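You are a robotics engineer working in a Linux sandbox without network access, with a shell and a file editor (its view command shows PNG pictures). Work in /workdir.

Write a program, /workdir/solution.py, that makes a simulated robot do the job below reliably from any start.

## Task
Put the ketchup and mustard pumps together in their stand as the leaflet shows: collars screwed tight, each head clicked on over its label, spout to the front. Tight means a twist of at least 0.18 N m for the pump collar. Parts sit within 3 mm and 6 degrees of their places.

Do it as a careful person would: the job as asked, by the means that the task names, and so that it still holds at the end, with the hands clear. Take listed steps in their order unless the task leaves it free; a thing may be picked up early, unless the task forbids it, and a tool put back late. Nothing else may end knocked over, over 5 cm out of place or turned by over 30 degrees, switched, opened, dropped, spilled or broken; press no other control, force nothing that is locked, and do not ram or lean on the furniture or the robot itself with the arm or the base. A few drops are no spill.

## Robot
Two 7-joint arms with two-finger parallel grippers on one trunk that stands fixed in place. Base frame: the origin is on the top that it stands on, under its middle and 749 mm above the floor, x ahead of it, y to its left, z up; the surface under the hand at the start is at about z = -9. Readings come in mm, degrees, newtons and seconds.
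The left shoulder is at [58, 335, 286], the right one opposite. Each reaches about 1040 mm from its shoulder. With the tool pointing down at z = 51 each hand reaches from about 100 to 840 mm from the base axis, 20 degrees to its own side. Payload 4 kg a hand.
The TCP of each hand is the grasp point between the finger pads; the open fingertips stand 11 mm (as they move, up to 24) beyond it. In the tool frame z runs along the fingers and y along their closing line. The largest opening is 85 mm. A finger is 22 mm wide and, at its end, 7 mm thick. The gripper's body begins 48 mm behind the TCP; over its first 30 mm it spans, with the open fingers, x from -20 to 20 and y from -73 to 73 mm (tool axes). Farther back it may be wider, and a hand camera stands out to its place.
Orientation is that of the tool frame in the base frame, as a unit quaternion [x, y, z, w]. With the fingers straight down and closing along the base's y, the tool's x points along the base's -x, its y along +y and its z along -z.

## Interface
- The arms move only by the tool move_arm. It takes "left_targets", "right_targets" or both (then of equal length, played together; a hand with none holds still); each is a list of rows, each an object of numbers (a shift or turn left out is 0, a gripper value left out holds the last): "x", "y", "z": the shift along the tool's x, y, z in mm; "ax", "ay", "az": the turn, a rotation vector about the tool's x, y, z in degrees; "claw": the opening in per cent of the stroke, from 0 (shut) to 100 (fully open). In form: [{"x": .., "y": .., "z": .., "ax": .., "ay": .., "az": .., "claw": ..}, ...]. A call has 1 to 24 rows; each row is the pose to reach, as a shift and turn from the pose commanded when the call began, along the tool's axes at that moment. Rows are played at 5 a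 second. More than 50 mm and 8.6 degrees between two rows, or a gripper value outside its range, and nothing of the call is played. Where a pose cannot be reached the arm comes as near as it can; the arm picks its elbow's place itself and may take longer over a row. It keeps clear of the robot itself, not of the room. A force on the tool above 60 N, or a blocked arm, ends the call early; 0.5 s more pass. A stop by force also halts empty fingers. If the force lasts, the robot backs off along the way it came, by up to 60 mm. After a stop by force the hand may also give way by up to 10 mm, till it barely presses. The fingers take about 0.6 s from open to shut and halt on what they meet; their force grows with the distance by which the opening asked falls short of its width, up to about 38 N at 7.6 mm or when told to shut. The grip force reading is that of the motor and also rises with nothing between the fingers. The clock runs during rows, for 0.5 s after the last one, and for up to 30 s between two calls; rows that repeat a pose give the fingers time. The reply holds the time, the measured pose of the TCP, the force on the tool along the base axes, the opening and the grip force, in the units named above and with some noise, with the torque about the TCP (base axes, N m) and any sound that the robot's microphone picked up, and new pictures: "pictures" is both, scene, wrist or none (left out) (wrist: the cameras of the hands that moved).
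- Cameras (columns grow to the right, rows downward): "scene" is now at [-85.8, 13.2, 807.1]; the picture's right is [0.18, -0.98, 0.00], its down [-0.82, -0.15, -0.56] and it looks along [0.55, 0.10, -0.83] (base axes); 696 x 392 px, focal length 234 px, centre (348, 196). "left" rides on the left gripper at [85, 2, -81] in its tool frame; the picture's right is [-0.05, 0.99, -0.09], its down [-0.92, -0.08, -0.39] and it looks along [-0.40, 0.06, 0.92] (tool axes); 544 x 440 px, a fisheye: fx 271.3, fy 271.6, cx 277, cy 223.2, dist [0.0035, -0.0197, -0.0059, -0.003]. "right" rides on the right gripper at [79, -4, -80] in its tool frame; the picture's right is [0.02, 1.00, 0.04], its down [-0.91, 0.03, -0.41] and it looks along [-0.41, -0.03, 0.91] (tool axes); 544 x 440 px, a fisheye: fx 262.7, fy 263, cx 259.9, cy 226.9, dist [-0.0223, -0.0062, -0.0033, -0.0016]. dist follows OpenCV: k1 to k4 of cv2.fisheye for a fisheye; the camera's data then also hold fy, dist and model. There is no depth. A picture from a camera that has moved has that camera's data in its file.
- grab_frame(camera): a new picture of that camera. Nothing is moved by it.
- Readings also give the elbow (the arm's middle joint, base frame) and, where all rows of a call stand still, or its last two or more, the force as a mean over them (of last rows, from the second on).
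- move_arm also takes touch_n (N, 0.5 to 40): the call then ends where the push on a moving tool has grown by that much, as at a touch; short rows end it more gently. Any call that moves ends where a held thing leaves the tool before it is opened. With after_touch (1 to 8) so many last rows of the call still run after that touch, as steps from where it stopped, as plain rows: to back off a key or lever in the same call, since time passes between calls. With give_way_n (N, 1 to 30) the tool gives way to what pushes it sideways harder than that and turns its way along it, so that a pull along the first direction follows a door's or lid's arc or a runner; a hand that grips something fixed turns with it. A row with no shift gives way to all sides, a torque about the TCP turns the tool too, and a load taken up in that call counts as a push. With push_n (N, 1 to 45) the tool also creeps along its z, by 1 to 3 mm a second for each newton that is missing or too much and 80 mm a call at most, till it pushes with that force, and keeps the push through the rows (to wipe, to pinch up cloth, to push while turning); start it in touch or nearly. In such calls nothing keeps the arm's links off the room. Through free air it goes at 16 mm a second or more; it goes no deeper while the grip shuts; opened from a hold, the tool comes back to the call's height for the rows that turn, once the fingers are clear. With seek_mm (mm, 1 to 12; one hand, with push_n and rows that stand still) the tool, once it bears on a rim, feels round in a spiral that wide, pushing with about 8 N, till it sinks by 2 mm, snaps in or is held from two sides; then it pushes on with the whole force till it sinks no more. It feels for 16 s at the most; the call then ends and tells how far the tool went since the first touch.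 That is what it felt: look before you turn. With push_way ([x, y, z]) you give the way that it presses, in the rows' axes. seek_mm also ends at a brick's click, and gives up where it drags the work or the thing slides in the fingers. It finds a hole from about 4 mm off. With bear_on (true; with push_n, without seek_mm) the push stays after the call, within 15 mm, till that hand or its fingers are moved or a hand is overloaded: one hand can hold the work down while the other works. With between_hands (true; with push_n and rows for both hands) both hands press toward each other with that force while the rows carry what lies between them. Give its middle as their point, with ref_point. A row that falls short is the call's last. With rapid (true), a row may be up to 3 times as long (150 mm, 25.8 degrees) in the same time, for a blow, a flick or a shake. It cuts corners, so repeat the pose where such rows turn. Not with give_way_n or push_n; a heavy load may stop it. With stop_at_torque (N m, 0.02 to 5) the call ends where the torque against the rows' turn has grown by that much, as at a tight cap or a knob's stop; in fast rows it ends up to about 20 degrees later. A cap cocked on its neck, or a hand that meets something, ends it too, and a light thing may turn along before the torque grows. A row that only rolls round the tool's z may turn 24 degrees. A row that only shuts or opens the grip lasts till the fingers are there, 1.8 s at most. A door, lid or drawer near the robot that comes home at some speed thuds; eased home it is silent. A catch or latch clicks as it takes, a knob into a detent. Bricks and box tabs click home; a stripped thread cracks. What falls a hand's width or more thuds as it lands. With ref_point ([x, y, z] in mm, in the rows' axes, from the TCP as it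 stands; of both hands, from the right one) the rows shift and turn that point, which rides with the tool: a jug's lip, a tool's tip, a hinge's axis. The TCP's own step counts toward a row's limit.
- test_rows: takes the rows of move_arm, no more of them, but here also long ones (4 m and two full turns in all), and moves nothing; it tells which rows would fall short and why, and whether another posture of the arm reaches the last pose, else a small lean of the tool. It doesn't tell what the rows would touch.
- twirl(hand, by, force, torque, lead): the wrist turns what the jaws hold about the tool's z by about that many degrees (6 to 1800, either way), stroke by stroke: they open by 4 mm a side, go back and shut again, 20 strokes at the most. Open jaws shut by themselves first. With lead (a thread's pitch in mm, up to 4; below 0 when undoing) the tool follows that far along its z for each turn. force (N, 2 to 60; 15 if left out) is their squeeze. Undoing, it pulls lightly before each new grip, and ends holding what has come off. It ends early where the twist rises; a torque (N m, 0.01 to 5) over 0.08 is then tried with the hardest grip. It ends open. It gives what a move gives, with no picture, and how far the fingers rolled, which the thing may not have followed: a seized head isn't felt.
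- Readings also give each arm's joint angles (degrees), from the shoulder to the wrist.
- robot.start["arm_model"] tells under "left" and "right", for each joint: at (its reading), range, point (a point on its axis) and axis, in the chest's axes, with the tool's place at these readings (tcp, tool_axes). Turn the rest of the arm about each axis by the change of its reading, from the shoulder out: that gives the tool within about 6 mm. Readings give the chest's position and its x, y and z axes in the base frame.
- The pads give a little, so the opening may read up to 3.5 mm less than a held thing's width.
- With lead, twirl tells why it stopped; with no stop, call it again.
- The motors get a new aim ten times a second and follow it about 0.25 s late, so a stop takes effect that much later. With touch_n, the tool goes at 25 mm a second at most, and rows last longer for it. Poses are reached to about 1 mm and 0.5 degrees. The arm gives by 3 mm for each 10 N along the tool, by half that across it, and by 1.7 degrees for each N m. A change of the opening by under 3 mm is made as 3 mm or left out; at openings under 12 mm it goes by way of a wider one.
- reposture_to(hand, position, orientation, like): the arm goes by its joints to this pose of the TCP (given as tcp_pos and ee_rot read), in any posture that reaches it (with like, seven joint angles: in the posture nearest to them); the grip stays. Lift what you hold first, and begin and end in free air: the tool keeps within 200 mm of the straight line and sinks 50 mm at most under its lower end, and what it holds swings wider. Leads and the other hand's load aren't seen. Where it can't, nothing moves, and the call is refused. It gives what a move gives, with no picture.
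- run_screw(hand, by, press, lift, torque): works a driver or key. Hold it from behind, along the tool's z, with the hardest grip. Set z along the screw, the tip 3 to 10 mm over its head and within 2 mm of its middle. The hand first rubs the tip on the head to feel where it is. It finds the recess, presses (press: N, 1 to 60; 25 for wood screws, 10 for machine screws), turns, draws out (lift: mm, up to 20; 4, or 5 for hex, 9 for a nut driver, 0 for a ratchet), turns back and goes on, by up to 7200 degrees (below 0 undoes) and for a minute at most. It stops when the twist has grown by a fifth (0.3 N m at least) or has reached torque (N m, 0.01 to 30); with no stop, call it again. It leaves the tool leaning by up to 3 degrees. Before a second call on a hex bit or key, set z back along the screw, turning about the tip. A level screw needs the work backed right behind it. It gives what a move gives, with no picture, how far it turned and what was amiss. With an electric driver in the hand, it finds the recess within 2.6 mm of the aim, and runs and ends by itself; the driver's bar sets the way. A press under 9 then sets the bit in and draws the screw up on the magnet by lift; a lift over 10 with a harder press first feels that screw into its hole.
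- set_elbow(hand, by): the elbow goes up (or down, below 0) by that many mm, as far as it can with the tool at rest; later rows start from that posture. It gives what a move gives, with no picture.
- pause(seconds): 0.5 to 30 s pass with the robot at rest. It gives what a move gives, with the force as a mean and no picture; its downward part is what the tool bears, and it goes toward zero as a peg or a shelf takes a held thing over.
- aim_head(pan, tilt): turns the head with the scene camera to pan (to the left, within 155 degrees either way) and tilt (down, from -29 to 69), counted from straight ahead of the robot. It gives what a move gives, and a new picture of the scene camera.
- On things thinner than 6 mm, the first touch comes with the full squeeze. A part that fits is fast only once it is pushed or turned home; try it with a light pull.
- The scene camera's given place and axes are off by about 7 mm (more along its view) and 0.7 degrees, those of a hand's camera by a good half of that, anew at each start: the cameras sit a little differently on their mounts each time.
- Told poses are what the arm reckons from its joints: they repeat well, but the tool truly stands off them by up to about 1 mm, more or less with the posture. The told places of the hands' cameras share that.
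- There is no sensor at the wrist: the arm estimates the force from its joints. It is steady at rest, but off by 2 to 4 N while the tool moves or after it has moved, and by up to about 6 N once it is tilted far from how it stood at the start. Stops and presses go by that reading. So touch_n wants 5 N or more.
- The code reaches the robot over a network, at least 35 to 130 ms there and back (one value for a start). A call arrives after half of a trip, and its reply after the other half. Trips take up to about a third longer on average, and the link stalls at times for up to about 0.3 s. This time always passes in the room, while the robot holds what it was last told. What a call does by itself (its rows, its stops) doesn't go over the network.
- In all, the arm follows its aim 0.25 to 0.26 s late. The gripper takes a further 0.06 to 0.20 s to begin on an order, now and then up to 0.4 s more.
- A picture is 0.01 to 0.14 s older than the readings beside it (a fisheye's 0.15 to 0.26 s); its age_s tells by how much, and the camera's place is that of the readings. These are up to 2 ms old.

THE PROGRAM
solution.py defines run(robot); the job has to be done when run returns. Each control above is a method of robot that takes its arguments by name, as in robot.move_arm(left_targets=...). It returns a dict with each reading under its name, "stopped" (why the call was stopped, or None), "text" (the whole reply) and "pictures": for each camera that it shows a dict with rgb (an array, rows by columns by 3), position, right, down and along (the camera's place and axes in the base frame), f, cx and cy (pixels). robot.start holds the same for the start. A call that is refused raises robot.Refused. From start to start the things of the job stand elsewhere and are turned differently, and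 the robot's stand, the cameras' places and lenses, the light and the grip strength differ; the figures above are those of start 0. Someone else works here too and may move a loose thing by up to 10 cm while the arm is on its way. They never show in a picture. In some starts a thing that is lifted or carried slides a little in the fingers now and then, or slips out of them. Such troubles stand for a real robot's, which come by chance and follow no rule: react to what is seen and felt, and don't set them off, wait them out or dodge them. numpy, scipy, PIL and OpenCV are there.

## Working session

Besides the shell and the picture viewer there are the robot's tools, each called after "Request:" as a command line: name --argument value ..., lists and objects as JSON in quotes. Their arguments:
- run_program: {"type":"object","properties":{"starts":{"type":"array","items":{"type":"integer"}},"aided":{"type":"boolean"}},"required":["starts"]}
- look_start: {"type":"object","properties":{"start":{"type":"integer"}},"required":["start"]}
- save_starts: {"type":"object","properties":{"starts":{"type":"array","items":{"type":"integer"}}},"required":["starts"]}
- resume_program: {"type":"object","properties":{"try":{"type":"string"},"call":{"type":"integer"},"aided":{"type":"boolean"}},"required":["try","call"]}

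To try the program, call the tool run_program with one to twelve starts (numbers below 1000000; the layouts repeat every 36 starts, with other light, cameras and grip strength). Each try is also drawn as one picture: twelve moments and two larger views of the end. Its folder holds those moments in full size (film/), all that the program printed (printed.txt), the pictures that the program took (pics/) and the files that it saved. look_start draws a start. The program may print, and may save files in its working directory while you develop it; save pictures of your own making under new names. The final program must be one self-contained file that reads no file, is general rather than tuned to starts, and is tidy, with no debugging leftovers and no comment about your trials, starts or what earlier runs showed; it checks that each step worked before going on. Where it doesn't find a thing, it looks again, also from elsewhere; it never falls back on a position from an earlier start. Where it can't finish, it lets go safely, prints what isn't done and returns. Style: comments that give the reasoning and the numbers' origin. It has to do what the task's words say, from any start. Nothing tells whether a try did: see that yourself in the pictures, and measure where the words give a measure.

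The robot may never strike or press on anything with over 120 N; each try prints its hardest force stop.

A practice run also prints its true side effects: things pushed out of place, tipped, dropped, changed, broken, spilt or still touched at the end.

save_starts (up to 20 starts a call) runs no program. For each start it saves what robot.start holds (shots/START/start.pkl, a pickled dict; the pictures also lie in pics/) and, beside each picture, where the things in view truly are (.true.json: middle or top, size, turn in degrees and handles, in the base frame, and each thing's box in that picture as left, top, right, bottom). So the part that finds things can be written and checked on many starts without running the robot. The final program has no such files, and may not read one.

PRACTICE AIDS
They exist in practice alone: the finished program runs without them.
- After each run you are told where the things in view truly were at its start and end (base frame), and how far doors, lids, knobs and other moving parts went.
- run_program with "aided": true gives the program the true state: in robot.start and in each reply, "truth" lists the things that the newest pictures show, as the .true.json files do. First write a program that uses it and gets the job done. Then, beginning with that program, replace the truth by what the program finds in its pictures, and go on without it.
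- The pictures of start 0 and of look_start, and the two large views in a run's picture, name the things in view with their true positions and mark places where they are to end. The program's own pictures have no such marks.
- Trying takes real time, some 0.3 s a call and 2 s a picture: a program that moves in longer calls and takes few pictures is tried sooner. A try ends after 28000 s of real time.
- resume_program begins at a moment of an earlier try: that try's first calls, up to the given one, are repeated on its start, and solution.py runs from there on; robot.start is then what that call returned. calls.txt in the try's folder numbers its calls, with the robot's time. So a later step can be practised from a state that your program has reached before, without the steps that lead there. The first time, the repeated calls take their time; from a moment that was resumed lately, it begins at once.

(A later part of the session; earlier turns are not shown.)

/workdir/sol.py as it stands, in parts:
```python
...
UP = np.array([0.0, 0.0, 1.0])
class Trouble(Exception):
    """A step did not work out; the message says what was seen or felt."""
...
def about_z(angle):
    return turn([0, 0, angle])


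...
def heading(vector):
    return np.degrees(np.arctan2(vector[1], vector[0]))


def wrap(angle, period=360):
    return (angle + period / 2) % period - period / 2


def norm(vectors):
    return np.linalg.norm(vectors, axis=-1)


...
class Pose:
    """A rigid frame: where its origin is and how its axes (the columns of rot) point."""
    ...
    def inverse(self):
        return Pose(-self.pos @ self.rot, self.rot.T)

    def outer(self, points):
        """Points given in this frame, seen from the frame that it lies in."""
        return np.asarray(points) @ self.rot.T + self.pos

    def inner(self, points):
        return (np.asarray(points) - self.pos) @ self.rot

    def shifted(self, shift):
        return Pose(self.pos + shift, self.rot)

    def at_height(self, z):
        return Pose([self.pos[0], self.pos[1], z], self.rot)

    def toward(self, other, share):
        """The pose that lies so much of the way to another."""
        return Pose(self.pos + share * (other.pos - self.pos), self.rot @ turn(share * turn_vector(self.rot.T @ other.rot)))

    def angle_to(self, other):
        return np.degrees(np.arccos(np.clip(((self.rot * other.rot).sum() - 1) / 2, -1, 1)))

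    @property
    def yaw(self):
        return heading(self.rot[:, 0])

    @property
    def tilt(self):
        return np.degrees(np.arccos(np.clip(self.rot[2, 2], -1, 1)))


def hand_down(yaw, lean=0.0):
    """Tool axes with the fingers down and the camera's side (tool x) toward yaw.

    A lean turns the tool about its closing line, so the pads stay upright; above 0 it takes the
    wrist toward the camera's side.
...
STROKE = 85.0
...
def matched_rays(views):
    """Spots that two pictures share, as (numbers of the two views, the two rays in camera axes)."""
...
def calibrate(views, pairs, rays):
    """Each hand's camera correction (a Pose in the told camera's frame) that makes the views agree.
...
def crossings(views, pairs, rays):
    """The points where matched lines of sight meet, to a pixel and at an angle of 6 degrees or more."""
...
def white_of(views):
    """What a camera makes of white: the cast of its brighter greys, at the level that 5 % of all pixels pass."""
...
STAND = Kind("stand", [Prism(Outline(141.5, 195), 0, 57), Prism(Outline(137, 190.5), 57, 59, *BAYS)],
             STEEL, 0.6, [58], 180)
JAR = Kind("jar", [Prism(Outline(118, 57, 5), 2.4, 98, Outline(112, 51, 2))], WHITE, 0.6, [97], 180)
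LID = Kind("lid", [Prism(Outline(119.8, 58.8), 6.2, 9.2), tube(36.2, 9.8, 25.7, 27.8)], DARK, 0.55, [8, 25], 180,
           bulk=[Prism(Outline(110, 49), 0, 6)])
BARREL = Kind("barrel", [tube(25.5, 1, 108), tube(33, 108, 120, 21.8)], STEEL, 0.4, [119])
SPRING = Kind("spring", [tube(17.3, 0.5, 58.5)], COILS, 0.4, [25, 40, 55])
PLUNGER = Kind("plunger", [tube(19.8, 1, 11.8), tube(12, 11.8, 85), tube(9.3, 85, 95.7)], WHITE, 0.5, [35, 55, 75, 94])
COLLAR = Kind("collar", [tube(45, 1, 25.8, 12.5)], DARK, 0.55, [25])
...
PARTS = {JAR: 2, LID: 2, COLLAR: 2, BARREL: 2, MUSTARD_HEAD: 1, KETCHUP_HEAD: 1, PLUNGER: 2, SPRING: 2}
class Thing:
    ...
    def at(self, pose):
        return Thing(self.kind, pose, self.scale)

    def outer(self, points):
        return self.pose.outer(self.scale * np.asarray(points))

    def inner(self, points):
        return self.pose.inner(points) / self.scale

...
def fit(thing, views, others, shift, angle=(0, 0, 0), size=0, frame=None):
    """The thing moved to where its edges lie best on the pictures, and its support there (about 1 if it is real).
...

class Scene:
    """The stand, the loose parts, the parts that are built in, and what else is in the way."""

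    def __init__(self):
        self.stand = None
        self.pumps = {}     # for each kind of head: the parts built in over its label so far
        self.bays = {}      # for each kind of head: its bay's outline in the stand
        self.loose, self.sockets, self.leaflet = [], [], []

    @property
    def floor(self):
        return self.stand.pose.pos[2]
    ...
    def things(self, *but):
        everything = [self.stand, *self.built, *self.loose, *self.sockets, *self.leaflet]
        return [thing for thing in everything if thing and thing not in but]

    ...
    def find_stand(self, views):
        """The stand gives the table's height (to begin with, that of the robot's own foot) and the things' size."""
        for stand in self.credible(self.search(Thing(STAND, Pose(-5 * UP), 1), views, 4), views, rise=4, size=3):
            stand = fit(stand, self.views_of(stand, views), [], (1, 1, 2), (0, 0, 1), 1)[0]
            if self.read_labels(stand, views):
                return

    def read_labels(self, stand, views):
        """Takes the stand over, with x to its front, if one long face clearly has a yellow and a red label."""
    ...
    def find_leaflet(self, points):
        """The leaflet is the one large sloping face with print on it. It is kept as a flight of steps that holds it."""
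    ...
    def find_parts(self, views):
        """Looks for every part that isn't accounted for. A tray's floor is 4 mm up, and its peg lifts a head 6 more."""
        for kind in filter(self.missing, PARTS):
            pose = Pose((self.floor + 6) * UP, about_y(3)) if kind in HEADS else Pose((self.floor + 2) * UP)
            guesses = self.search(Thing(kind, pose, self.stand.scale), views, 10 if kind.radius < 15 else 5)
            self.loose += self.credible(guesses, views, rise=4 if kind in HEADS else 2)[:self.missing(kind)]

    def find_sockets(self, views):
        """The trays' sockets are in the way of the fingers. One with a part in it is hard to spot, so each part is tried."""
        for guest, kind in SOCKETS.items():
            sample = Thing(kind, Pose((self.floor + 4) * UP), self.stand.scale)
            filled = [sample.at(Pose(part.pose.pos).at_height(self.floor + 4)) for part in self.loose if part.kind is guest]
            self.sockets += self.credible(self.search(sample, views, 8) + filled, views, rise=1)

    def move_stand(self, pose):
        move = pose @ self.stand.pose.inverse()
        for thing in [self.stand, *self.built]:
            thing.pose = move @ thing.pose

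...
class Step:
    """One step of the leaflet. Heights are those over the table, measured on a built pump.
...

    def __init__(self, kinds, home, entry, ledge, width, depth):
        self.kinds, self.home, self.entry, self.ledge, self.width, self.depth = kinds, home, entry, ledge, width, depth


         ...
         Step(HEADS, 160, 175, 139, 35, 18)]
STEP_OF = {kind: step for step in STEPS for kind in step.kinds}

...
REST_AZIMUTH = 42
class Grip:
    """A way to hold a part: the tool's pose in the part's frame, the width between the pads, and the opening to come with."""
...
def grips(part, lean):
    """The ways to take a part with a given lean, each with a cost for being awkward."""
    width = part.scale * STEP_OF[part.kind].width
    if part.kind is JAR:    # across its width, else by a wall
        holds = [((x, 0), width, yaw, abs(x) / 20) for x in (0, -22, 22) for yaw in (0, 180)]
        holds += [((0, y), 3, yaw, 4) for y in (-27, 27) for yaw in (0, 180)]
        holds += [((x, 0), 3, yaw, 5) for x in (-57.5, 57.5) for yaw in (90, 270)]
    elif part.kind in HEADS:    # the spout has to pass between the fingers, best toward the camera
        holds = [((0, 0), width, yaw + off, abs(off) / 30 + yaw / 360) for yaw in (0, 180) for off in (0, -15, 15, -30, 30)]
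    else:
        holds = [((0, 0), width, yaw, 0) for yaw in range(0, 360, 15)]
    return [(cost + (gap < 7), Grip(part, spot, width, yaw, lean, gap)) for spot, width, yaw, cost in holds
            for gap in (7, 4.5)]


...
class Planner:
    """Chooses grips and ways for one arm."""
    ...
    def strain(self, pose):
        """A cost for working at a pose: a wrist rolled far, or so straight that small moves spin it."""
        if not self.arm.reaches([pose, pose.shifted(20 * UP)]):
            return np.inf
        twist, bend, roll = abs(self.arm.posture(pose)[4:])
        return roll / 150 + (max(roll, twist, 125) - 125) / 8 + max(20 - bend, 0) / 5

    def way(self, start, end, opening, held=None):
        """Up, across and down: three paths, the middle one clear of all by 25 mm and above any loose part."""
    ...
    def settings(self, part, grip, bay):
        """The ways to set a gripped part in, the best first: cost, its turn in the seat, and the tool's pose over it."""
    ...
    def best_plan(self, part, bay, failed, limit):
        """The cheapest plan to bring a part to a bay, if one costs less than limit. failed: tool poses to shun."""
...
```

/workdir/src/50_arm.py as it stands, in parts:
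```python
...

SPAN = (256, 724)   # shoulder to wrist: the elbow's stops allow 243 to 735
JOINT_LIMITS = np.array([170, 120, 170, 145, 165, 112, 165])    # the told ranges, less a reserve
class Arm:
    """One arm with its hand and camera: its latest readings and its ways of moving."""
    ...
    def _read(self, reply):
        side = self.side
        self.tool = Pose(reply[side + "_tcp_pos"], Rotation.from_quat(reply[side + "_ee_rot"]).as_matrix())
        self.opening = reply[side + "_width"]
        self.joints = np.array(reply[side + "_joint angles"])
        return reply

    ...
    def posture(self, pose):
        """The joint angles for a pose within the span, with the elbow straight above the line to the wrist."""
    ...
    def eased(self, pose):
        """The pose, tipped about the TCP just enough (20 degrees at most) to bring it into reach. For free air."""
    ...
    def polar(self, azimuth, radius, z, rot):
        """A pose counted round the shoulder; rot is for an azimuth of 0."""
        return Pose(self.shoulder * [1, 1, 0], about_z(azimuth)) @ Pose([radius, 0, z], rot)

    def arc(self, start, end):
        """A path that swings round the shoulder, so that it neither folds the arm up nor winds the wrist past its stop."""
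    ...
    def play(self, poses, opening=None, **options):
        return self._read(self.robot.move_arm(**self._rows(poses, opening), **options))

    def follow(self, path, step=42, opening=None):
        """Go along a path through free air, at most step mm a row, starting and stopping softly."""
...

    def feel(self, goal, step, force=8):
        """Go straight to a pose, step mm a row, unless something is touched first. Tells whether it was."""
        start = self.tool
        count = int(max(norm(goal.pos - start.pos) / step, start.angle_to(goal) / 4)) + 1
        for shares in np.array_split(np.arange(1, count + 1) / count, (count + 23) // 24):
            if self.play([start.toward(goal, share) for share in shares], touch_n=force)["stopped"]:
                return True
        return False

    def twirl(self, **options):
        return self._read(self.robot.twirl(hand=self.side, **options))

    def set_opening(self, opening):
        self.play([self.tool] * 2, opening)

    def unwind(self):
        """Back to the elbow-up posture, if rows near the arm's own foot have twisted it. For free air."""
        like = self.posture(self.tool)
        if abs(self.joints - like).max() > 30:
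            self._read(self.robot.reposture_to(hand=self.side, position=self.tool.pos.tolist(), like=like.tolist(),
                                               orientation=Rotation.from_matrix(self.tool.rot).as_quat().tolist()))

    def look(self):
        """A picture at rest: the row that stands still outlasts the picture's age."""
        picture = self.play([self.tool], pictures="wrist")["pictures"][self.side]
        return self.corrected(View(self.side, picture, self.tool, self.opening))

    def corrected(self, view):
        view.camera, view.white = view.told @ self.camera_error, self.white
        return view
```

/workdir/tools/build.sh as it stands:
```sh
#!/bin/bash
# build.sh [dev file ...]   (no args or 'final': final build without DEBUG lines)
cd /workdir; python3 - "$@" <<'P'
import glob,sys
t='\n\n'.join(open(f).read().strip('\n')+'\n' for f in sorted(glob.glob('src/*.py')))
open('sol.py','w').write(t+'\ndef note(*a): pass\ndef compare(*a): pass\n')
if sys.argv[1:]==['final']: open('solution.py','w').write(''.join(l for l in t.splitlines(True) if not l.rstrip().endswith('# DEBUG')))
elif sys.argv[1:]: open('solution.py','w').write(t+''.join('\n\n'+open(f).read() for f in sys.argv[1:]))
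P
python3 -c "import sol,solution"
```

```bash
cd /workdir
python3 - <<'E'
p='src/60_plan.py'; s=open(p).read()
s=s.replace("for off in (0, -15, 15, -30, 30)]","for off in (0, -14, 14, -27, 27, -39, 39)]")
s=s.replace("""        return roll / 150 + (max(roll, twist, 125) - 125) / 8 + max(20 - bend, 0) / 5""","""        stretch = norm(self.arm.wrist(pose))
        return roll / 150 + (max(roll, twist, 125) - 125) / 8 + max(20 - bend, 0) / 5 + max(stretch - 715, 0) / 7""")
s=s.replace("a wrist rolled far, or so straight that small moves spin it.","a wrist rolled far, or a wrist or elbow so straight that small moves spin it.")
open(p,'w').write(s)
p='src/50_arm.py'; s=open(p).read()
s=s.replace("(256, 724)","(256, 729)")
s=s.replace("    def feel(",'''    def plumb(self, goal, step=30):
        """Go up or down to a pose, on the upright line through it."""
        heights = np.linspace(self.tool.pos[2], goal.pos[2], 2 + int(abs(goal.pos[2] - self.tool.pos[2]) / 20))
        self.follow([self.eased(goal.at_height(z)) for z in heights], step)

    def feel(''')
open(p,'w').write(s)
E
cat > src/70_job.py <<'E'
# ---------------------------------------------------------------- the job

SAFE_HEIGHT = 315   # TCP height at which an empty hand clears all on the table; the leaflet is tallest, 270

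# Where each hand looks from: azimuth (outward) and distance of the wrist from the shoulder, roll, lean. Every
# spot in reach is in several views, and the mixed rolls and leans lay open how the camera sits on the hand.
SURVEY = [(28, 470, 70, 8), (38, 540, 15, 0), (20, 600, 0, -5), (-2, 610, -10, -15), (-20, 610, 25, -12),
          (-38, 610, 0, -10), (-42, 470, -70, 8), (-52, 340, -90, 0), (-42, 290, -15, 0), (-12, 300, 0, 0),
          (5, 440, -85, 0), (-12, 560, 0, 15), (-18, 420, 85, 0)]

# Where to try next, along and across the hand, when a part meets a rim. The camera judges "along" less well.
PROBES = [(0, 0), (0, 0), (1.6, 0), (-1.6, 0), (0, 1.6), (0, -1.6), (3.2, 0), (-3.2, 0)]


class Job:
    def __init__(self, robot):
        self.robot, self.scene = robot, Scene()
        left, right = self.arms = Arm(robot, "left"), Arm(robot, "right")
        self.planners = {left: Planner(self.scene, left, right), right: Planner(self.scene, right, left)}
        self.arm = left         # the arm at work; the other one rests
        self.held = None        # the part in its hand, in the tool's frame
        self.failed = []        # grips that went wrong
        self.vacant = []        # flat places from which parts were taken

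    @property
    def planner(self):
        return self.planners[self.arm]

    # Getting about

    def rest(self, arm):
        goal = arm.polar(arm.sign * REST_AZIMUTH, 420, 330, hand_down(0))
        if norm(arm.tool.pos - goal.pos) > 20 or arm.tool.angle_to(goal) > 20:
            self.rise(arm)
            arm.follow(arm.arc(arm.tool, goal))

    @staticmethod
    def rise(arm):
        if arm.tool.pos[2] < SAFE_HEIGHT - 5:
            arm.plumb(arm.tool.at_height(SAFE_HEIGHT), 40)
        arm.unwind()

    def work_with(self, arm):
        if arm is not self.arm:
            self.rest(self.arm)
            self.arm = arm
        elif arm.twisted:
            self.rise(arm)

    def travel(self, goal, opening=None):
        """Take the hand to a pose over the things; an empty one gets its opening on the way."""
        legs = self.planner.way(self.arm.tool, goal, opening or self.arm.opening, self.held)
        if legs is None:
            raise Trouble(f"there is no clear way for the {self.arm.side} arm")
        for number, leg in enumerate(legs):
            if number == 1 or norm(leg[-1].pos - leg[0].pos) > 3:
                self.arm.follow(leg, 32 if self.held else 42, opening if number == 1 else None)

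    # Looking

    def survey(self, shift):
        views = []
        for arm in self.arms:
            self.work_with(arm)
            self.rise(arm)
            for azimuth, radius, roll, lean in SURVEY:
                wrist = arm.polar(arm.sign * (azimuth + shift), radius, 0, hand_down(arm.sign * roll, lean))
                arm.follow(arm.arc(arm.tool, (wrist @ Pose(arm.hand * UP)).at_height(SAFE_HEIGHT)), opening=STROKE)
                views.append(arm.look())
        return views

    def get_to_know_the_table(self):
        scene, views = self.scene, []
        for shift in (0, 8):
            views += self.survey(shift)
            matches = matched_rays(views)
            errors = calibrate(views, *matches)
            for arm in self.arms:
                own = [view for view in views if view.side == arm.side]
                arm.camera_error, arm.white = errors[arm.side], white_of(own)
                for view in own:
                    arm.corrected(view)
            if scene.stand or scene.find_stand(views):
                scene.find_leaflet(crossings(views, *matches))
                scene.find_parts(views)
                if not any(map(scene.missing, PARTS)):
                    break
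        if not scene.stand:
            raise Trouble("the stand with its labels is nowhere to be seen")
        scene.find_sockets(views)

    def look_round(self, spot):
        """Four views round a spot, to find out where the things near it are now."""
        arm = min(self.arms, key=lambda arm: norm((spot - arm.shoulder)[:2]) - 150 * (arm is self.arm))
        self.work_with(arm)
        self.rise(arm)
        out, views = (spot - arm.shoulder)[:2], []
        radius, azimuth = np.clip(norm(out), 400, 620), arm.sign * np.clip(arm.sign * heading(out), -42, 35)
        for farther, aside in ((-100, -90), (-100, 90), (50, 110), (50, -110)):
            pose = arm.polar(azimuth + np.degrees(aside / radius), radius + farther, SAFE_HEIGHT, hand_down(0))
            arm.follow(arm.arc(arm.tool, pose), opening=STROKE)
            views.append(arm.look())
        self.scene.take_stock(views)

    def measure(self, thing, views, shift, angle):
        """Where a thing is by these views, starting from where it was."""
        in_hand = [self.held.at(self.arm.tool @ self.held.pose)] if self.held else []
        angle = np.multiply(angle, (1, 1, thing.kind.symmetry > 0))
        fitted, support = fit(thing, views, self.scene.things(thing) + in_hand, shift, angle)
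        compare(f"measure {support:.2f} moved {fitted.middle - thing.middle}", fitted)  # DEBUG
        if support < STILL_THERE:
            raise Trouble(f"the {thing.kind.name} is not where it should be")
        return fitted.pose

    def check_neighbours(self, part, views):
        """Someone may have moved what stood round the part, maybe into the hand's way."""
        for other in self.scene.loose:
            if other is not part and norm(other.middle - part.middle) < 190:
                support = self.scene.support(other, views)
                note("neighbour", other.kind.name, support and round(support, 2)) if support and support < .7 else None  # DEBUG
                if support is not None and support < GONE:
                    raise Trouble(f"a {other.kind.name} beside the {part.kind.name} has moved")

    def check_hold(self, view, grip):
        """Sees how the part lies in the fingers. A slide is believed only if it fits clearly better than none."""
        if abs(self.arm.opening - grip.width) > 4.5:
            raise Trouble(f"the {self.held.kind.name} has slipped")
        part, pads = self.held.at(view.tool @ self.held.pose), view.tool @ Pose(15 * UP)
        turning = part.kind.symmetry > 0
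        fast = fit(part, [view], [], (0.6, 1, 0.6), (0.3, 0.6, 0.7 * turning), frame=pads)
        slid = fit(part, [view], [], (3, 1, 5), (0.7, 6, 3 * turning), frame=pads)
        part, support = slid if slid[1] > fast[1] + 0.12 else fast
        compare(f"held {fast[1]:.2f}/{slid[1]:.2f} foot moved {view.tool.inner(part.pose.pos) - self.held.pose.pos}", part)  # DEBUG
        self.held = part.at(view.tool.inverse() @ part.pose)

    def measure_seat(self, kind, bay, view):
        """Where a part belongs, going by what it sits on. Measured with the camera that also measures the
        held part, so that the errors of that camera and its arm drop out."""
        scene, pump = self.scene, {part.kind: part for part in self.scene.pumps[bay]}
        scene.move_stand(self.measure(scene.stand, [view], (1.2, 1.2, 0), (0, 0, 0.7)))
        seat = self.planner.seat(kind, bay)
        if kind is JAR:
            return seat
        base = pump[STEP_OF[kind].base]
        base.pose = self.measure(base, [view], (0.8, 0.8, 0), (0, 0, 0.5))
        return Pose(base.pose.pos, about_z(wrap(base.pose.yaw - seat.yaw, 180) * (kind is LID)) @ seat.rot).at_height(seat.pos[2])

    # Handling one part

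    def take(self, part, grip):
        arm, depth, views = self.arm, STEP_OF[part.kind].depth, []

        def over(rise):
            return (part.pose @ grip.tool).shifted(rise * UP)

        self.travel(over(max(depth + 100, self.scene.floor + 175 - over(0).pos[2])), grip.opening)
        for rise in (depth + 16, depth + 6):
            views.append(arm.look())
            part.pose = self.measure(part, views, (2, 2, 0.5), (0, 0.7 * (part.kind in HEADS), 2))
            self.measure(part, views[-1:], (1, 1, 0), (0, 0, 1))
            self.check_neighbours(part, views[-1:])
            arm.plumb(over(rise))
        self.failed.append((arm, over(0)))
        if arm.feel(over(0), 4) and arm.feel(over(0), 1.5) and arm.tool.pos[2] > over(2.5).pos[2]:
            raise Trouble(f"the fingers met something on their way to the {part.kind.name}")
        # The fingers centre the part between them; along and across the pads it stays where it stood.
        stray = arm.tool.inner(over(0).pos) * (1, 0, 1)
        arm.set_opening(0)
        if not max(grip.width - 4.5, 0.5) < arm.opening < grip.width + 4.5:
            arm.set_opening(grip.opening)
            raise Trouble(f"the fingers missed the {part.kind.name}")
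        self.failed.pop()
        self.scene.loose.remove(part)
        self.held = part.at(grip.tool.inverse().shifted(stray))
        if part.kind in (JAR, LID):
            self.vacant.append(part.pose)
        arm.plumb(arm.tool.shifted(32 * UP), 12)    # gently out of a socket or off a peg

    def bring(self, part, grip, bay):
        """Carries the held part over its seat; gives the turn with which it is to go in."""
        for _, yaw, over in self.planner.settings(part, grip, bay):
            if self.planner.way(self.arm.tool, over, grip.width, self.held):
                self.travel(over)
                return Pose(rot=about_z(yaw))
        raise Trouble(f"there is no clear way for the {part.kind.name} to the stand")

    def set_in(self, part, grip, bay):
        """Lowers the held part into its seat, and tries beside it if it meets a rim. Gives the seat."""
        arm, kind = self.arm, part.kind
        turned = self.bring(part, grip, bay)

        def aim(probe):
            view = arm.look()
            self.check_hold(view, grip)
            return (self.measure_seat(kind, bay, view) @ turned).shifted(about_z(arm.tool.yaw) @ (*probe, 0))

        def over(rise):
            return seat.shifted(rise * UP) @ self.held.pose.inverse()

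        seat = aim((0, 0))
        for probe in PROBES:
            entry, let_go = self.planner.heights(part, self.held.pose.inverse(), grip)
            arm.plumb(over(entry + 12))
            seat = aim(probe)
            entry, let_go = self.planner.heights(part, self.held.pose.inverse(), grip)
            arm.plumb(over(entry + 5))
            # Short rows where it may meet something: a stop comes a good row late, at 3 N for each mm.
            slow = STEP_OF[kind].slack + 3
            for rise, step in ((entry - 5, 1.5), (slow, 5), (-5, 1.5)):
                rise = max(rise, let_go) if let_go else rise
                if rise < arm.tool.pos[2] - over(0).pos[2] - 1:
                    # The force reading wanders by some newtons, so a touch counts when it comes twice.
                    if arm.feel(over(rise), step) and arm.feel(over(rise), 1.5):
                        break
            short = arm.tool.pos[2] - over(let_go).pos[2]
            note("set in", kind.name, probe, "short %.1f let_go %.1f" % (short, let_go))  # DEBUG
            if short < STEP_OF[kind].slack:
                return seat
            arm.plumb(arm.tool.at_height(over(entry + 12).pos[2]))
        raise Trouble(f"the {kind.name} stops {short:.0f} mm over its seat")

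    def click_on(self, seat):
        """Pushes the held head down till it snaps on; over about 32 N it would slide between the pads."""
        arm = self.arm
        for force in (22, 32):
            reply = arm.play([arm.tool] * 8, push_n=force, push_way=(-UP @ arm.tool.rot).tolist())
            note("click", force, reply.get("heard"), (arm.tool @ self.held.pose).pos - seat.pos)  # DEBUG
            if reply.get("heard"):
                return

    def let_go(self, grip):
        """Opens the hand and lifts it off. Gives two views of what it held."""
        arm, views = self.arm, []
        arm.set_opening(grip.opening)
        self.held, start = None, arm.tool
        for rise in (50, 110):
            arm.plumb(start.shifted(rise * UP))
            views.append(arm.look())
        return views

    def build_in(self, plan):
        _, planner, part, grip, bay = plan
        note("PLAN", part.kind.name, planner.arm.side, bay.name, "cost %.1f lean %d width %.0f open %.0f" % (plan.cost, grip.lean, grip.width, grip.opening))  # DEBUG
        self.work_with(planner.arm)
        self.take(part, grip)
        seat = self.set_in(part, grip, bay)
        if part.kind in HEADS:
            self.click_on(seat)
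        views = self.let_go(grip)
        part.pose = seat
        if part.kind is not SPRING:
            pose = self.measure(part, views, (1.2, 1.2, 2.5), (0, 0, 2))
            part.pose = pose.at_height(seat.pos[2])
        self.scene.pumps[bay].append(part)
        if part.kind is COLLAR:
            self.screw_tight(part)

    def screw_tight(self, collar):
        arm = self.arm
        grip = Grip(collar, (0, 0), collar.scale * 45, 0, 0, 5)
        tool = Pose(collar.pose.pos, about_z(heading(collar.pose.pos - arm.shoulder))) @ grip.tool
        self.travel(tool.shifted(70 * UP), grip.opening)
        arm.plumb(tool.shifted(22 * UP))
        arm.feel(tool, 4)
        for _ in range(4):
            reply = arm.twirl(by=720, force=20, torque=0.3, lead=2)
            if reply["stopped"]:
                break
        views = self.let_go(grip)
        collar.pose = collar.pose.shifted(-6 * collar.scale * UP)
        self.measure(collar, views, (1.2, 1.2, 2.5), (0, 0, 0))

    # The whole

    def choose(self, step, bays):
        """The next move of a step. With two bays open, the parts are shared out so that both moves are easy."""
        parts, plans = [part for part in self.scene.loose if part.kind in step.kinds], {}
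        for part, bay in itertools.product(parts, bays):
            if part.kind is bay or part.kind not in HEADS:
                for arm in sorted(self.arms, key=lambda arm: norm(arm.shoulder - part.middle)):
                    limit = plans[part, bay].cost - 0.3 if (part, bay) in plans else 40
                    if plan := self.planners[arm].best_plan(part, bay, self.failed, limit):
                        plans[part, bay] = plan

        def cost_in_all(plan):
            rest = [other.cost for other in plans.values() if other.part is not plan.part and other.bay is not plan.bay]
            return 1.1 * plan.cost + min(rest, default=50) + 0.4 * (plan.planner.arm is not self.arm)

        return min(plans.values(), key=cost_in_all, default=None)

    def do(self):
        for arm in self.arms:
            self.rest(arm)
        self.get_to_know_the_table()
        for number, step in enumerate(STEPS):
            while bays := [bay for bay, parts in self.scene.pumps.items() if len(parts) == number]:
                self.build_in(self.choose(step, bays))
        self.rest(self.arm)


def run(robot):
    Job(robot).do()
E
python3 - <<'E'
p='/workdir/src/60_plan.py'; s=open(p).read()
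a=s.index("    def __init__(self, kinds"); b=s.index("STEP_OF =")
s=s[:a]+'''    def __init__(self, kinds, base, home, slack, entry, ledge, width, depth):
        self.kinds, self.base, self.home, self.slack = kinds, base, home, slack
        self.entry, self.ledge, self.width, self.depth = entry, ledge, width, depth


STEPS = [Step([JAR], STAND, 6, 9, 59, 59, 57, 28),
         Step([LID], JAR, 98, 3, 104, 107, 36, 13.5),
         Step([BARREL], LID, 15, 4, 123.5, 123.5, 33, 13),
         Step([SPRING], BARREL, 20, 4, 135, 135, 18, 14),
         Step([PLUNGER], BARREL, 79, 6, 135, 135, 12, 30),
         Step([COLLAR], PLUNGER, 119, 3, 175, 107, 45, 17),
         Step(HEADS, PLUNGER, 160, 10, 175, 139, 35, 18)]
'''+s[b:]
open(p,'w').write(s)
p='/workdir/src/50_arm.py'; s=open(p).read()
a=s.index("    def unwind"); b=s.index("    def look")
s=s[:a]+'''    @property
    def twisted(self):
        """Rows near the arm's own foot turn its first and third joint against each other, and the elbow sinks aside."""
        return abs(self.joints[2]) > 45

    def unwind(self):
        """Back to the elbow-up posture. For free air."""
        if self.twisted:
            self._read(self.robot.reposture_to(
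                hand=self.side, position=self.tool.pos.tolist(), like=self.posture(self.tool).tolist(),
                orientation=Rotation.from_matrix(self.tool.rot).as_quat().tolist()))

'''+s[b:]
open(p,'w').write(s)
p='/workdir/src/40_scene.py'; s=open(p).read()
s=s.replace("""            if self.read_labels(stand, views):
                return
""","""            if self.read_labels(stand, views):
                return True
        return False
""")
s=s.replace("\n\n\nclass Scene","\nSTILL_THERE = 0.5\nGONE = 0.3\n\n\nclass Scene")
open(p,'w').write(s)
E
cat > dev/log.py <<'E'
import pickle,time,traceback
np.set_printoptions(suppress=True,precision=1,linewidth=250)
_F=None; _S=dict(truth=[],n=0,calls=[],job=None,pic=0)
def note(*a):
    if _F: print('   ',' '.join(' '.join(map(str,a)).replace('array','').replace('np.float64','').split()),file=_F,flush=True)
def compare(label,th):
    c=th.outer([37.5*(th.kind in HEADS),0,th.kind.height/2]); key=th.kind.name.split()
    T=[t for t in _S['truth'] or [] if t['name'].endswith(key[-1]) and key[0] in t['name'] and 'centre' in t]; s=''
    if T:
        t=min(T,key=lambda t:norm(c-t['centre'])); s='err %s yaw %.1f tilt %.1f/%s'%(c-t['centre'],wrap(th.pose.yaw-t['yaw']+90,180)*(th.kind.symmetry>0),th.pose.tilt,t['tilt'])
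    note(th.kind.name,label,s); _S.setdefault('fits',[]).append((_S['pic'],th.kind.name,label,th.pose.pos,th.pose.rot,th.scale))
class _Spy:
    def __init__(s,r): s._r=r; s.start=r.start; s.Refused=r.Refused
    def __getattr__(s,name):
        def f(**k):
            r=getattr(s._r,name)(**k); _S['n']+=1
            if name=='test_rows':
                if 'short' in r['text']: note(r['text'])
                return r
            side=k.get('hand') or ('left' if 'left_targets' in k else 'right')
            if r.get('pictures'): _S['truth']=r.get('truth'); _S['pic']=_S['n']
            _S['calls'].append((_S['n'],name,k,{a:({c:{x:y for x,y in p.items() if x!='rgb'} for c,p in b.items()} if a=='pictures' else b) for a,b in r.items()}))
            ex={a:b for a,b in r.items() if b is not None and not a.startswith(('left_','right_','chest','head pan','text','truth','pictures')) and a!='t'}
            print(_S['n'],r['t'],side[0],name[:4],len(k.get(side+'_targets',[])),{a:b for a,b in k.items() if 'targets' not in a and a not in('hand','position','like','orientation','push_way')} or '',r[side+'_tcp_pos'],'w',r[side+'_width'],'F',r[side+'_ft_force'],str(ex)[:150] if ex else '',file=_F,flush=True)
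            return r
        return f
_run=run; _init=Job.__init__
def _keep(self,robot): _init(self,robot); _S['job']=self
Job.__init__=_keep
def run(robot):
    global _F
    _F=open('log.txt','w')
    try: _run(_Spy(robot))
    except Exception as e: traceback.print_exc(file=_F); print('EXC',repr(e)[:200])
    finally:
        j=_S.pop('job'); _S['arms']={a.side:(a.camera_error.pos,a.camera_error.rot,a.white) for a in j.arms}; _F.flush()
        pickle.dump(_S,open('log.pkl','wb'))
E
tools/build.sh dev/log.py
```

```text
(no output)
```

Request:
run_program --starts '[1,2,5,13]' --aided true

```text
start 1: the program ran to its end; ended at 830 s after 596 calls; force stops 0; side effects: sp collar0 is still touched; picture: runs/012_start1/film.png
truly, at the start (base frame, mm): sauce jar middle [733.0, -331.0, 50.0], turned 132.0 degrees; pump lid middle [650.0, -268.0, 14.0], turned 122.0 degrees; pump barrel middle [680.0, -12.0, 57.0], turned -133.0 degrees; pump spring middle [656.0, -53.0, 27.0], turned 55.0 degrees; pump plunger middle [739.0, -209.0, 49.0], turned 75.0 degrees; sauce jar middle [215.0, 214.0, 50.0], turned -38.0 degrees; pump lid middle [303.0, 144.0, 14.0], turned -32.0 degrees; pump barrel middle [464.0, 171.0, 57.0], turned 101.0 degrees; pump spring middle [380.0, 105.0, 27.0], turned 44.0 degrees; pump plunger middle [297.0, 255.0, 49.0], turned -20.0 degrees; pump collar middle [757.0, -154.0, 14.0], turned 111.0 degrees; ketchup pump head middle [811.0, -223.0, 19.0], turned 148.0 degrees; pump collar middle [377.0, 280.0, 14.0], turned -11.0 degrees; mustard pump head middle [287.0, 322.0, 19.0], turned 139.0 degrees; sauce pump stand middle [457.0, -41.0, 27.0], turned 134.0 degrees; sauce pump leaflet middle [461.0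, -387.0, 120.0], turned 122.0 degrees
truly, at the end (base frame, mm): sauce jar middle [492.0, -76.0, 53.0], turned 135.0 degrees; pump lid middle [492.0, -76.0, 109.0], turned 135.0 degrees; pump barrel middle [424.0, -4.0, 73.0], turned -121.0 degrees; pump plunger middle [492.0, -76.0, 126.0], turned 89.0 degrees; sauce jar middle [423.0, -4.0, 53.0], turned -46.0 degrees; pump lid middle [424.0, -4.0, 109.0], turned -46.0 degrees; pump plunger middle [424.0, -4.0, 126.0], turned -35.0 degrees; pump collar middle [420.0, -1.0, 247.0], turned -145.0 degrees; ketchup pump head middle [811.0, -223.0, 19.0], turned 148.0 degrees; pump collar middle [492.0, -76.0, 125.0], turned -78.0 degrees; mustard pump head middle [287.0, 322.0, 18.0], turned 139.0 degrees; sauce pump stand middle [457.0, -41.0, 27.0], turned 134.0 degrees; mustard pump tray middle [295.0, 227.0, 11.0], turned 139.0 degrees; sauce pump leaflet middle [461.0, -387.0, 120.0], turned 122.0 degrees
EXC Trouble('the plunger is not where it should be')

start 2: the program ran to its end; ended at 716 s after 513 calls; force stops 0; side effects: none; picture: runs/012_start2/film.png
truly, at the start (base frame, mm): sauce jar middle [461.0, -156.0, 46.0], turned 63.0 degrees; pump lid middle [489.0, -56.0, 9.0], turned 64.0 degrees; pump barrel middle [647.0, 14.0, 53.0], turned 64.0 degrees; pump spring middle [592.0, -94.0, 26.0], turned 174.0 degrees; pump plunger middle [617.0, -210.0, 45.0], turned -116.0 degrees; sauce jar middle [468.0, 509.0, 46.0], turned -79.0 degrees; pump lid middle [481.0, 424.0, 9.0], turned -86.0 degrees; pump barrel middle [670.0, 322.0, 53.0], turned -91.0 degrees; pump spring middle [509.0, 326.0, 22.0], turned 165.0 degrees; pump plunger middle [572.0, 464.0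, 45.0], turned -15.0 degrees; pump collar middle [645.0, -107.0, 9.0], turned -91.0 degrees; ketchup pump head middle [591.0, -183.0, 14.0], turned 82.0 degrees; pump collar middle [620.0, 463.0, 9.0], turned -74.0 degrees; mustard pump head middle [517.0, 607.0, 6.0], turned -114.0 degrees; sauce pump leaflet middle [231.0, -59.0, 123.0], turned 86.0 degrees; ketchup pump tray middle [535.0, -106.0, 6.0], turned 82.0 degrees
truly, at the end (base frame, mm): sauce jar middle [489.0, 135.0, 49.0], turned 89.0 degrees; pump lid middle [489.0, 135.0, 105.0], turned 90.0 degrees; pump barrel middle [491.0, 236.0, 69.0], turned 95.0 degrees; pump plunger middle [490.0, 136.0, 121.0], turned -87.0 degrees; sauce jar middle [490.0, 236.0, 49.0], turned -90.0 degrees; pump lid middle [491.0, 236.0, 105.0], turned -90.0 degrees; pump plunger middle [491.0, 235.0, 121.0], turned -45.0 degrees; pump collar middle [489.0, 135.0, 120.0], turned -50.0 degrees; ketchup pump head middle [591.0, -183.0, 13.0], turned 82.0 degrees; pump collar middle [628.0, 526.0, 9.0], turned -77.0 degrees; mustard pump head middle [517.0, 607.0, 6.0], turned -114.0 degrees; mustard pump tray middle [532.0, 463.0, 6.0], turned 91.0 degrees; sauce pump stand middle [490.0, 185.0, 22.0], turned 90.0 degrees
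EXC Trouble('the collar is not where it should be')

start 5: the program ran to its end; ended at 862 s after 598 calls; force stops 0; side effects: sp head1 is still touched; picture: runs/012_start5/film.png
truly, at the start (base frame, mm): sauce jar middle [682.0, -306.0, 50.0], turned 118.0 degrees; pump lid middle [593.0, -238.0, 13.0], turned -52.0 degrees; pump barrel middle [482.0, -236.0, 57.0], turned 37.0 degrees; pump spring middle [314.0, 172.0, 30.0], turned -64.0 degrees; pump plunger middle [692.0, -225.0, 49.0], turned -96.0 degrees; sauce jar middle [204.0, 138.0, 50.0], turned -24.0 degrees; pump lid middle [275.0, 69.0, 13.0], turned -46.0 degrees; pump barrel middle [179.0, 314.0, 57.0], turned -152.0 degrees; pump spring middle [75.0, 145.0, 26.0], turned 18.0 degrees; pump plunger middle [785.0, -187.0, 49.0], turned 92.0 degrees; pump collar middle [751.0, -158.0, 13.0], turned 112.0 degrees; ketchup pump head middle [849.0, -280.0, 10.0], turned -4.0 degrees; pump collar middle [363.0, 194.0, 13.0], turned -61.0 degrees; mustard pump head middle [289.0, 240.0, 18.0], turned 132.0 degrees; sauce pump stand middle [416.0, -77.0, 26.0], turned 139.0 degrees; sauce pump leaflet middle [380.0, -459.0, 125.0], turned 150.0 degrees
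truly, at the end (base frame, mm): sauce jar middle [454.0, -109.0, 53.0], turned 140.0 degrees; pump lid middle [454.0, -109.0, 109.0], turned -40.0 degrees; pump plunger middle [379.0, -44.0, 126.0], turned -70.0 degrees; sauce jar middle [379.0, -44.0, 53.0], turned -40.0 degrees; pump lid middle [379.0, -44.0, 109.0], turned -40.0 degrees; pump plunger middle [454.0, -110.0, 126.0], turned 110.0 degrees; pump collar middle [454.0, -109.0, 124.0], turned -89.0 degrees; ketchup pump head middle [849.0, -280.0, 10.0], turned -4.0 degrees; pump collar middle [379.0, -44.0, 124.0], turned 31.0 degrees; mustard pump head middle [404.0, -17.0, 246.0], turned 138.0 degrees; sauce pump stand middle [416.0, -77.0, 26.0], turned 139.0 degrees; mustard pump tray middle [285.0, 145.0, 11.0], turned 132.0 degrees; ketchup pump tray middle [675.0, -234.0, 11.0], turned 140.0 degrees; sauce pump leaflet middle [380.0, -459.0, 125.0], turned 150.0 degrees
EXC Trouble('the plunger is not where it should be')

start 13: the program ran to its end; ended at 144 s after 98 calls; force stops 0; side effects: none; picture: runs/012_start13/film.png
truly, at the start (base frame, mm): sauce jar middle [477.0, -300.0, 45.0], turned 93.0 degrees; pump lid middle [486.0, -199.0, 9.0], turned 80.0 degrees; pump barrel middle [502.0, -406.0, 52.0], turned -178.0 degrees; pump spring middle [525.0, -103.0, 22.0], turned 56.0 degrees; pump plunger middle [587.0, -268.0, 45.0], turned 99.0 degrees; sauce jar middle [487.0, 365.0, 45.0], turned 80.0 degrees; pump lid middle [490.0, 268.0, 9.0], turned -102.0 degrees; pump barrel middle [658.0, 456.0, 52.0], turned 163.0 degrees; pump spring middle [521.0, 165.0, 22.0], turned -4.0 degrees; pump plunger middle [592.0, 314.0, 45.0], turned -128.0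 degrees; pump collar middle [659.0, -113.0, 5.0], turned 128.0 degrees; ketchup pump head middle [605.0, -337.0, 14.0], turned 84.0 degrees; pump collar middle [648.0, 293.0, 9.0], turned -153.0 degrees; mustard pump head middle [623.0, 378.0, 14.0], turned 86.0 degrees; sauce pump stand middle [497.0, 28.0, 22.0], turned 91.0 degrees; sauce pump leaflet middle [266.0, -316.0, 122.0], turned 86.0 degrees
truly, at the end (base frame, mm): sauce jar middle [499.0, -280.0, 45.0], turned 94.0 degrees; pump lid middle [486.0, -199.0, 9.0], turned 80.0 degrees; pump barrel middle [502.0, -406.0, 52.0], turned -178.0 degrees; pump spring middle [525.0, -103.0, 22.0], turned 56.0 degrees; pump plunger middle [587.0, -268.0, 45.0], turned 99.0 degrees; sauce jar middle [487.0, 365.0, 45.0], turned 80.0 degrees; pump lid middle [490.0, 268.0, 9.0], turned -102.0 degrees; pump barrel middle [658.0, 456.0, 52.0], turned 163.0 degrees; pump spring middle [521.0, 165.0, 22.0], turned -4.0 degrees; pump plunger middle [592.0, 314.0, 45.0], turned -128.0 degrees; pump collar middle [659.0, -113.0, 5.0], turned 128.0 degrees; ketchup pump head middle [605.0, -337.0, 14.0], turned 84.0 degrees; pump collar middle [648.0, 293.0, 9.0], turned -153.0 degrees; mustard pump head middle [623.0, 378.0, 14.0], turned 86.0 degrees; ketchup pump tray middle [548.0, -264.0, 7.0], turned 84.0 degrees; sauce pump leaflet middle [266.0, -316.0, 122.0], turned 86.0 degrees
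EXC Trouble('the jar is not where it should be')
```

```bash
cd /workdir && wc -l src/*.py && ls runs | tail -20
```

```text
  104 src/00_head.py
   41 src/05_hand.py
   86 src/10_view.py
   94 src/15_calib.py
   85 src/20_shapes.py
   90 src/25_things.py
   98 src/30_fit.py
   72 src/35_find.py
  135 src/40_scene.py
  152 src/50_arm.py
  170 src/60_plan.py
  302 src/70_job.py
 1429 total
010_start48
010_start49
010_start50
010_start52
011_start72
011_start74
011_start75
011_start77
011_start79
011_start80
011_start82
011_start83
011_start87
011_start88
011_start89
011_start90
012_start1
012_start13
012_start2
012_start5
```

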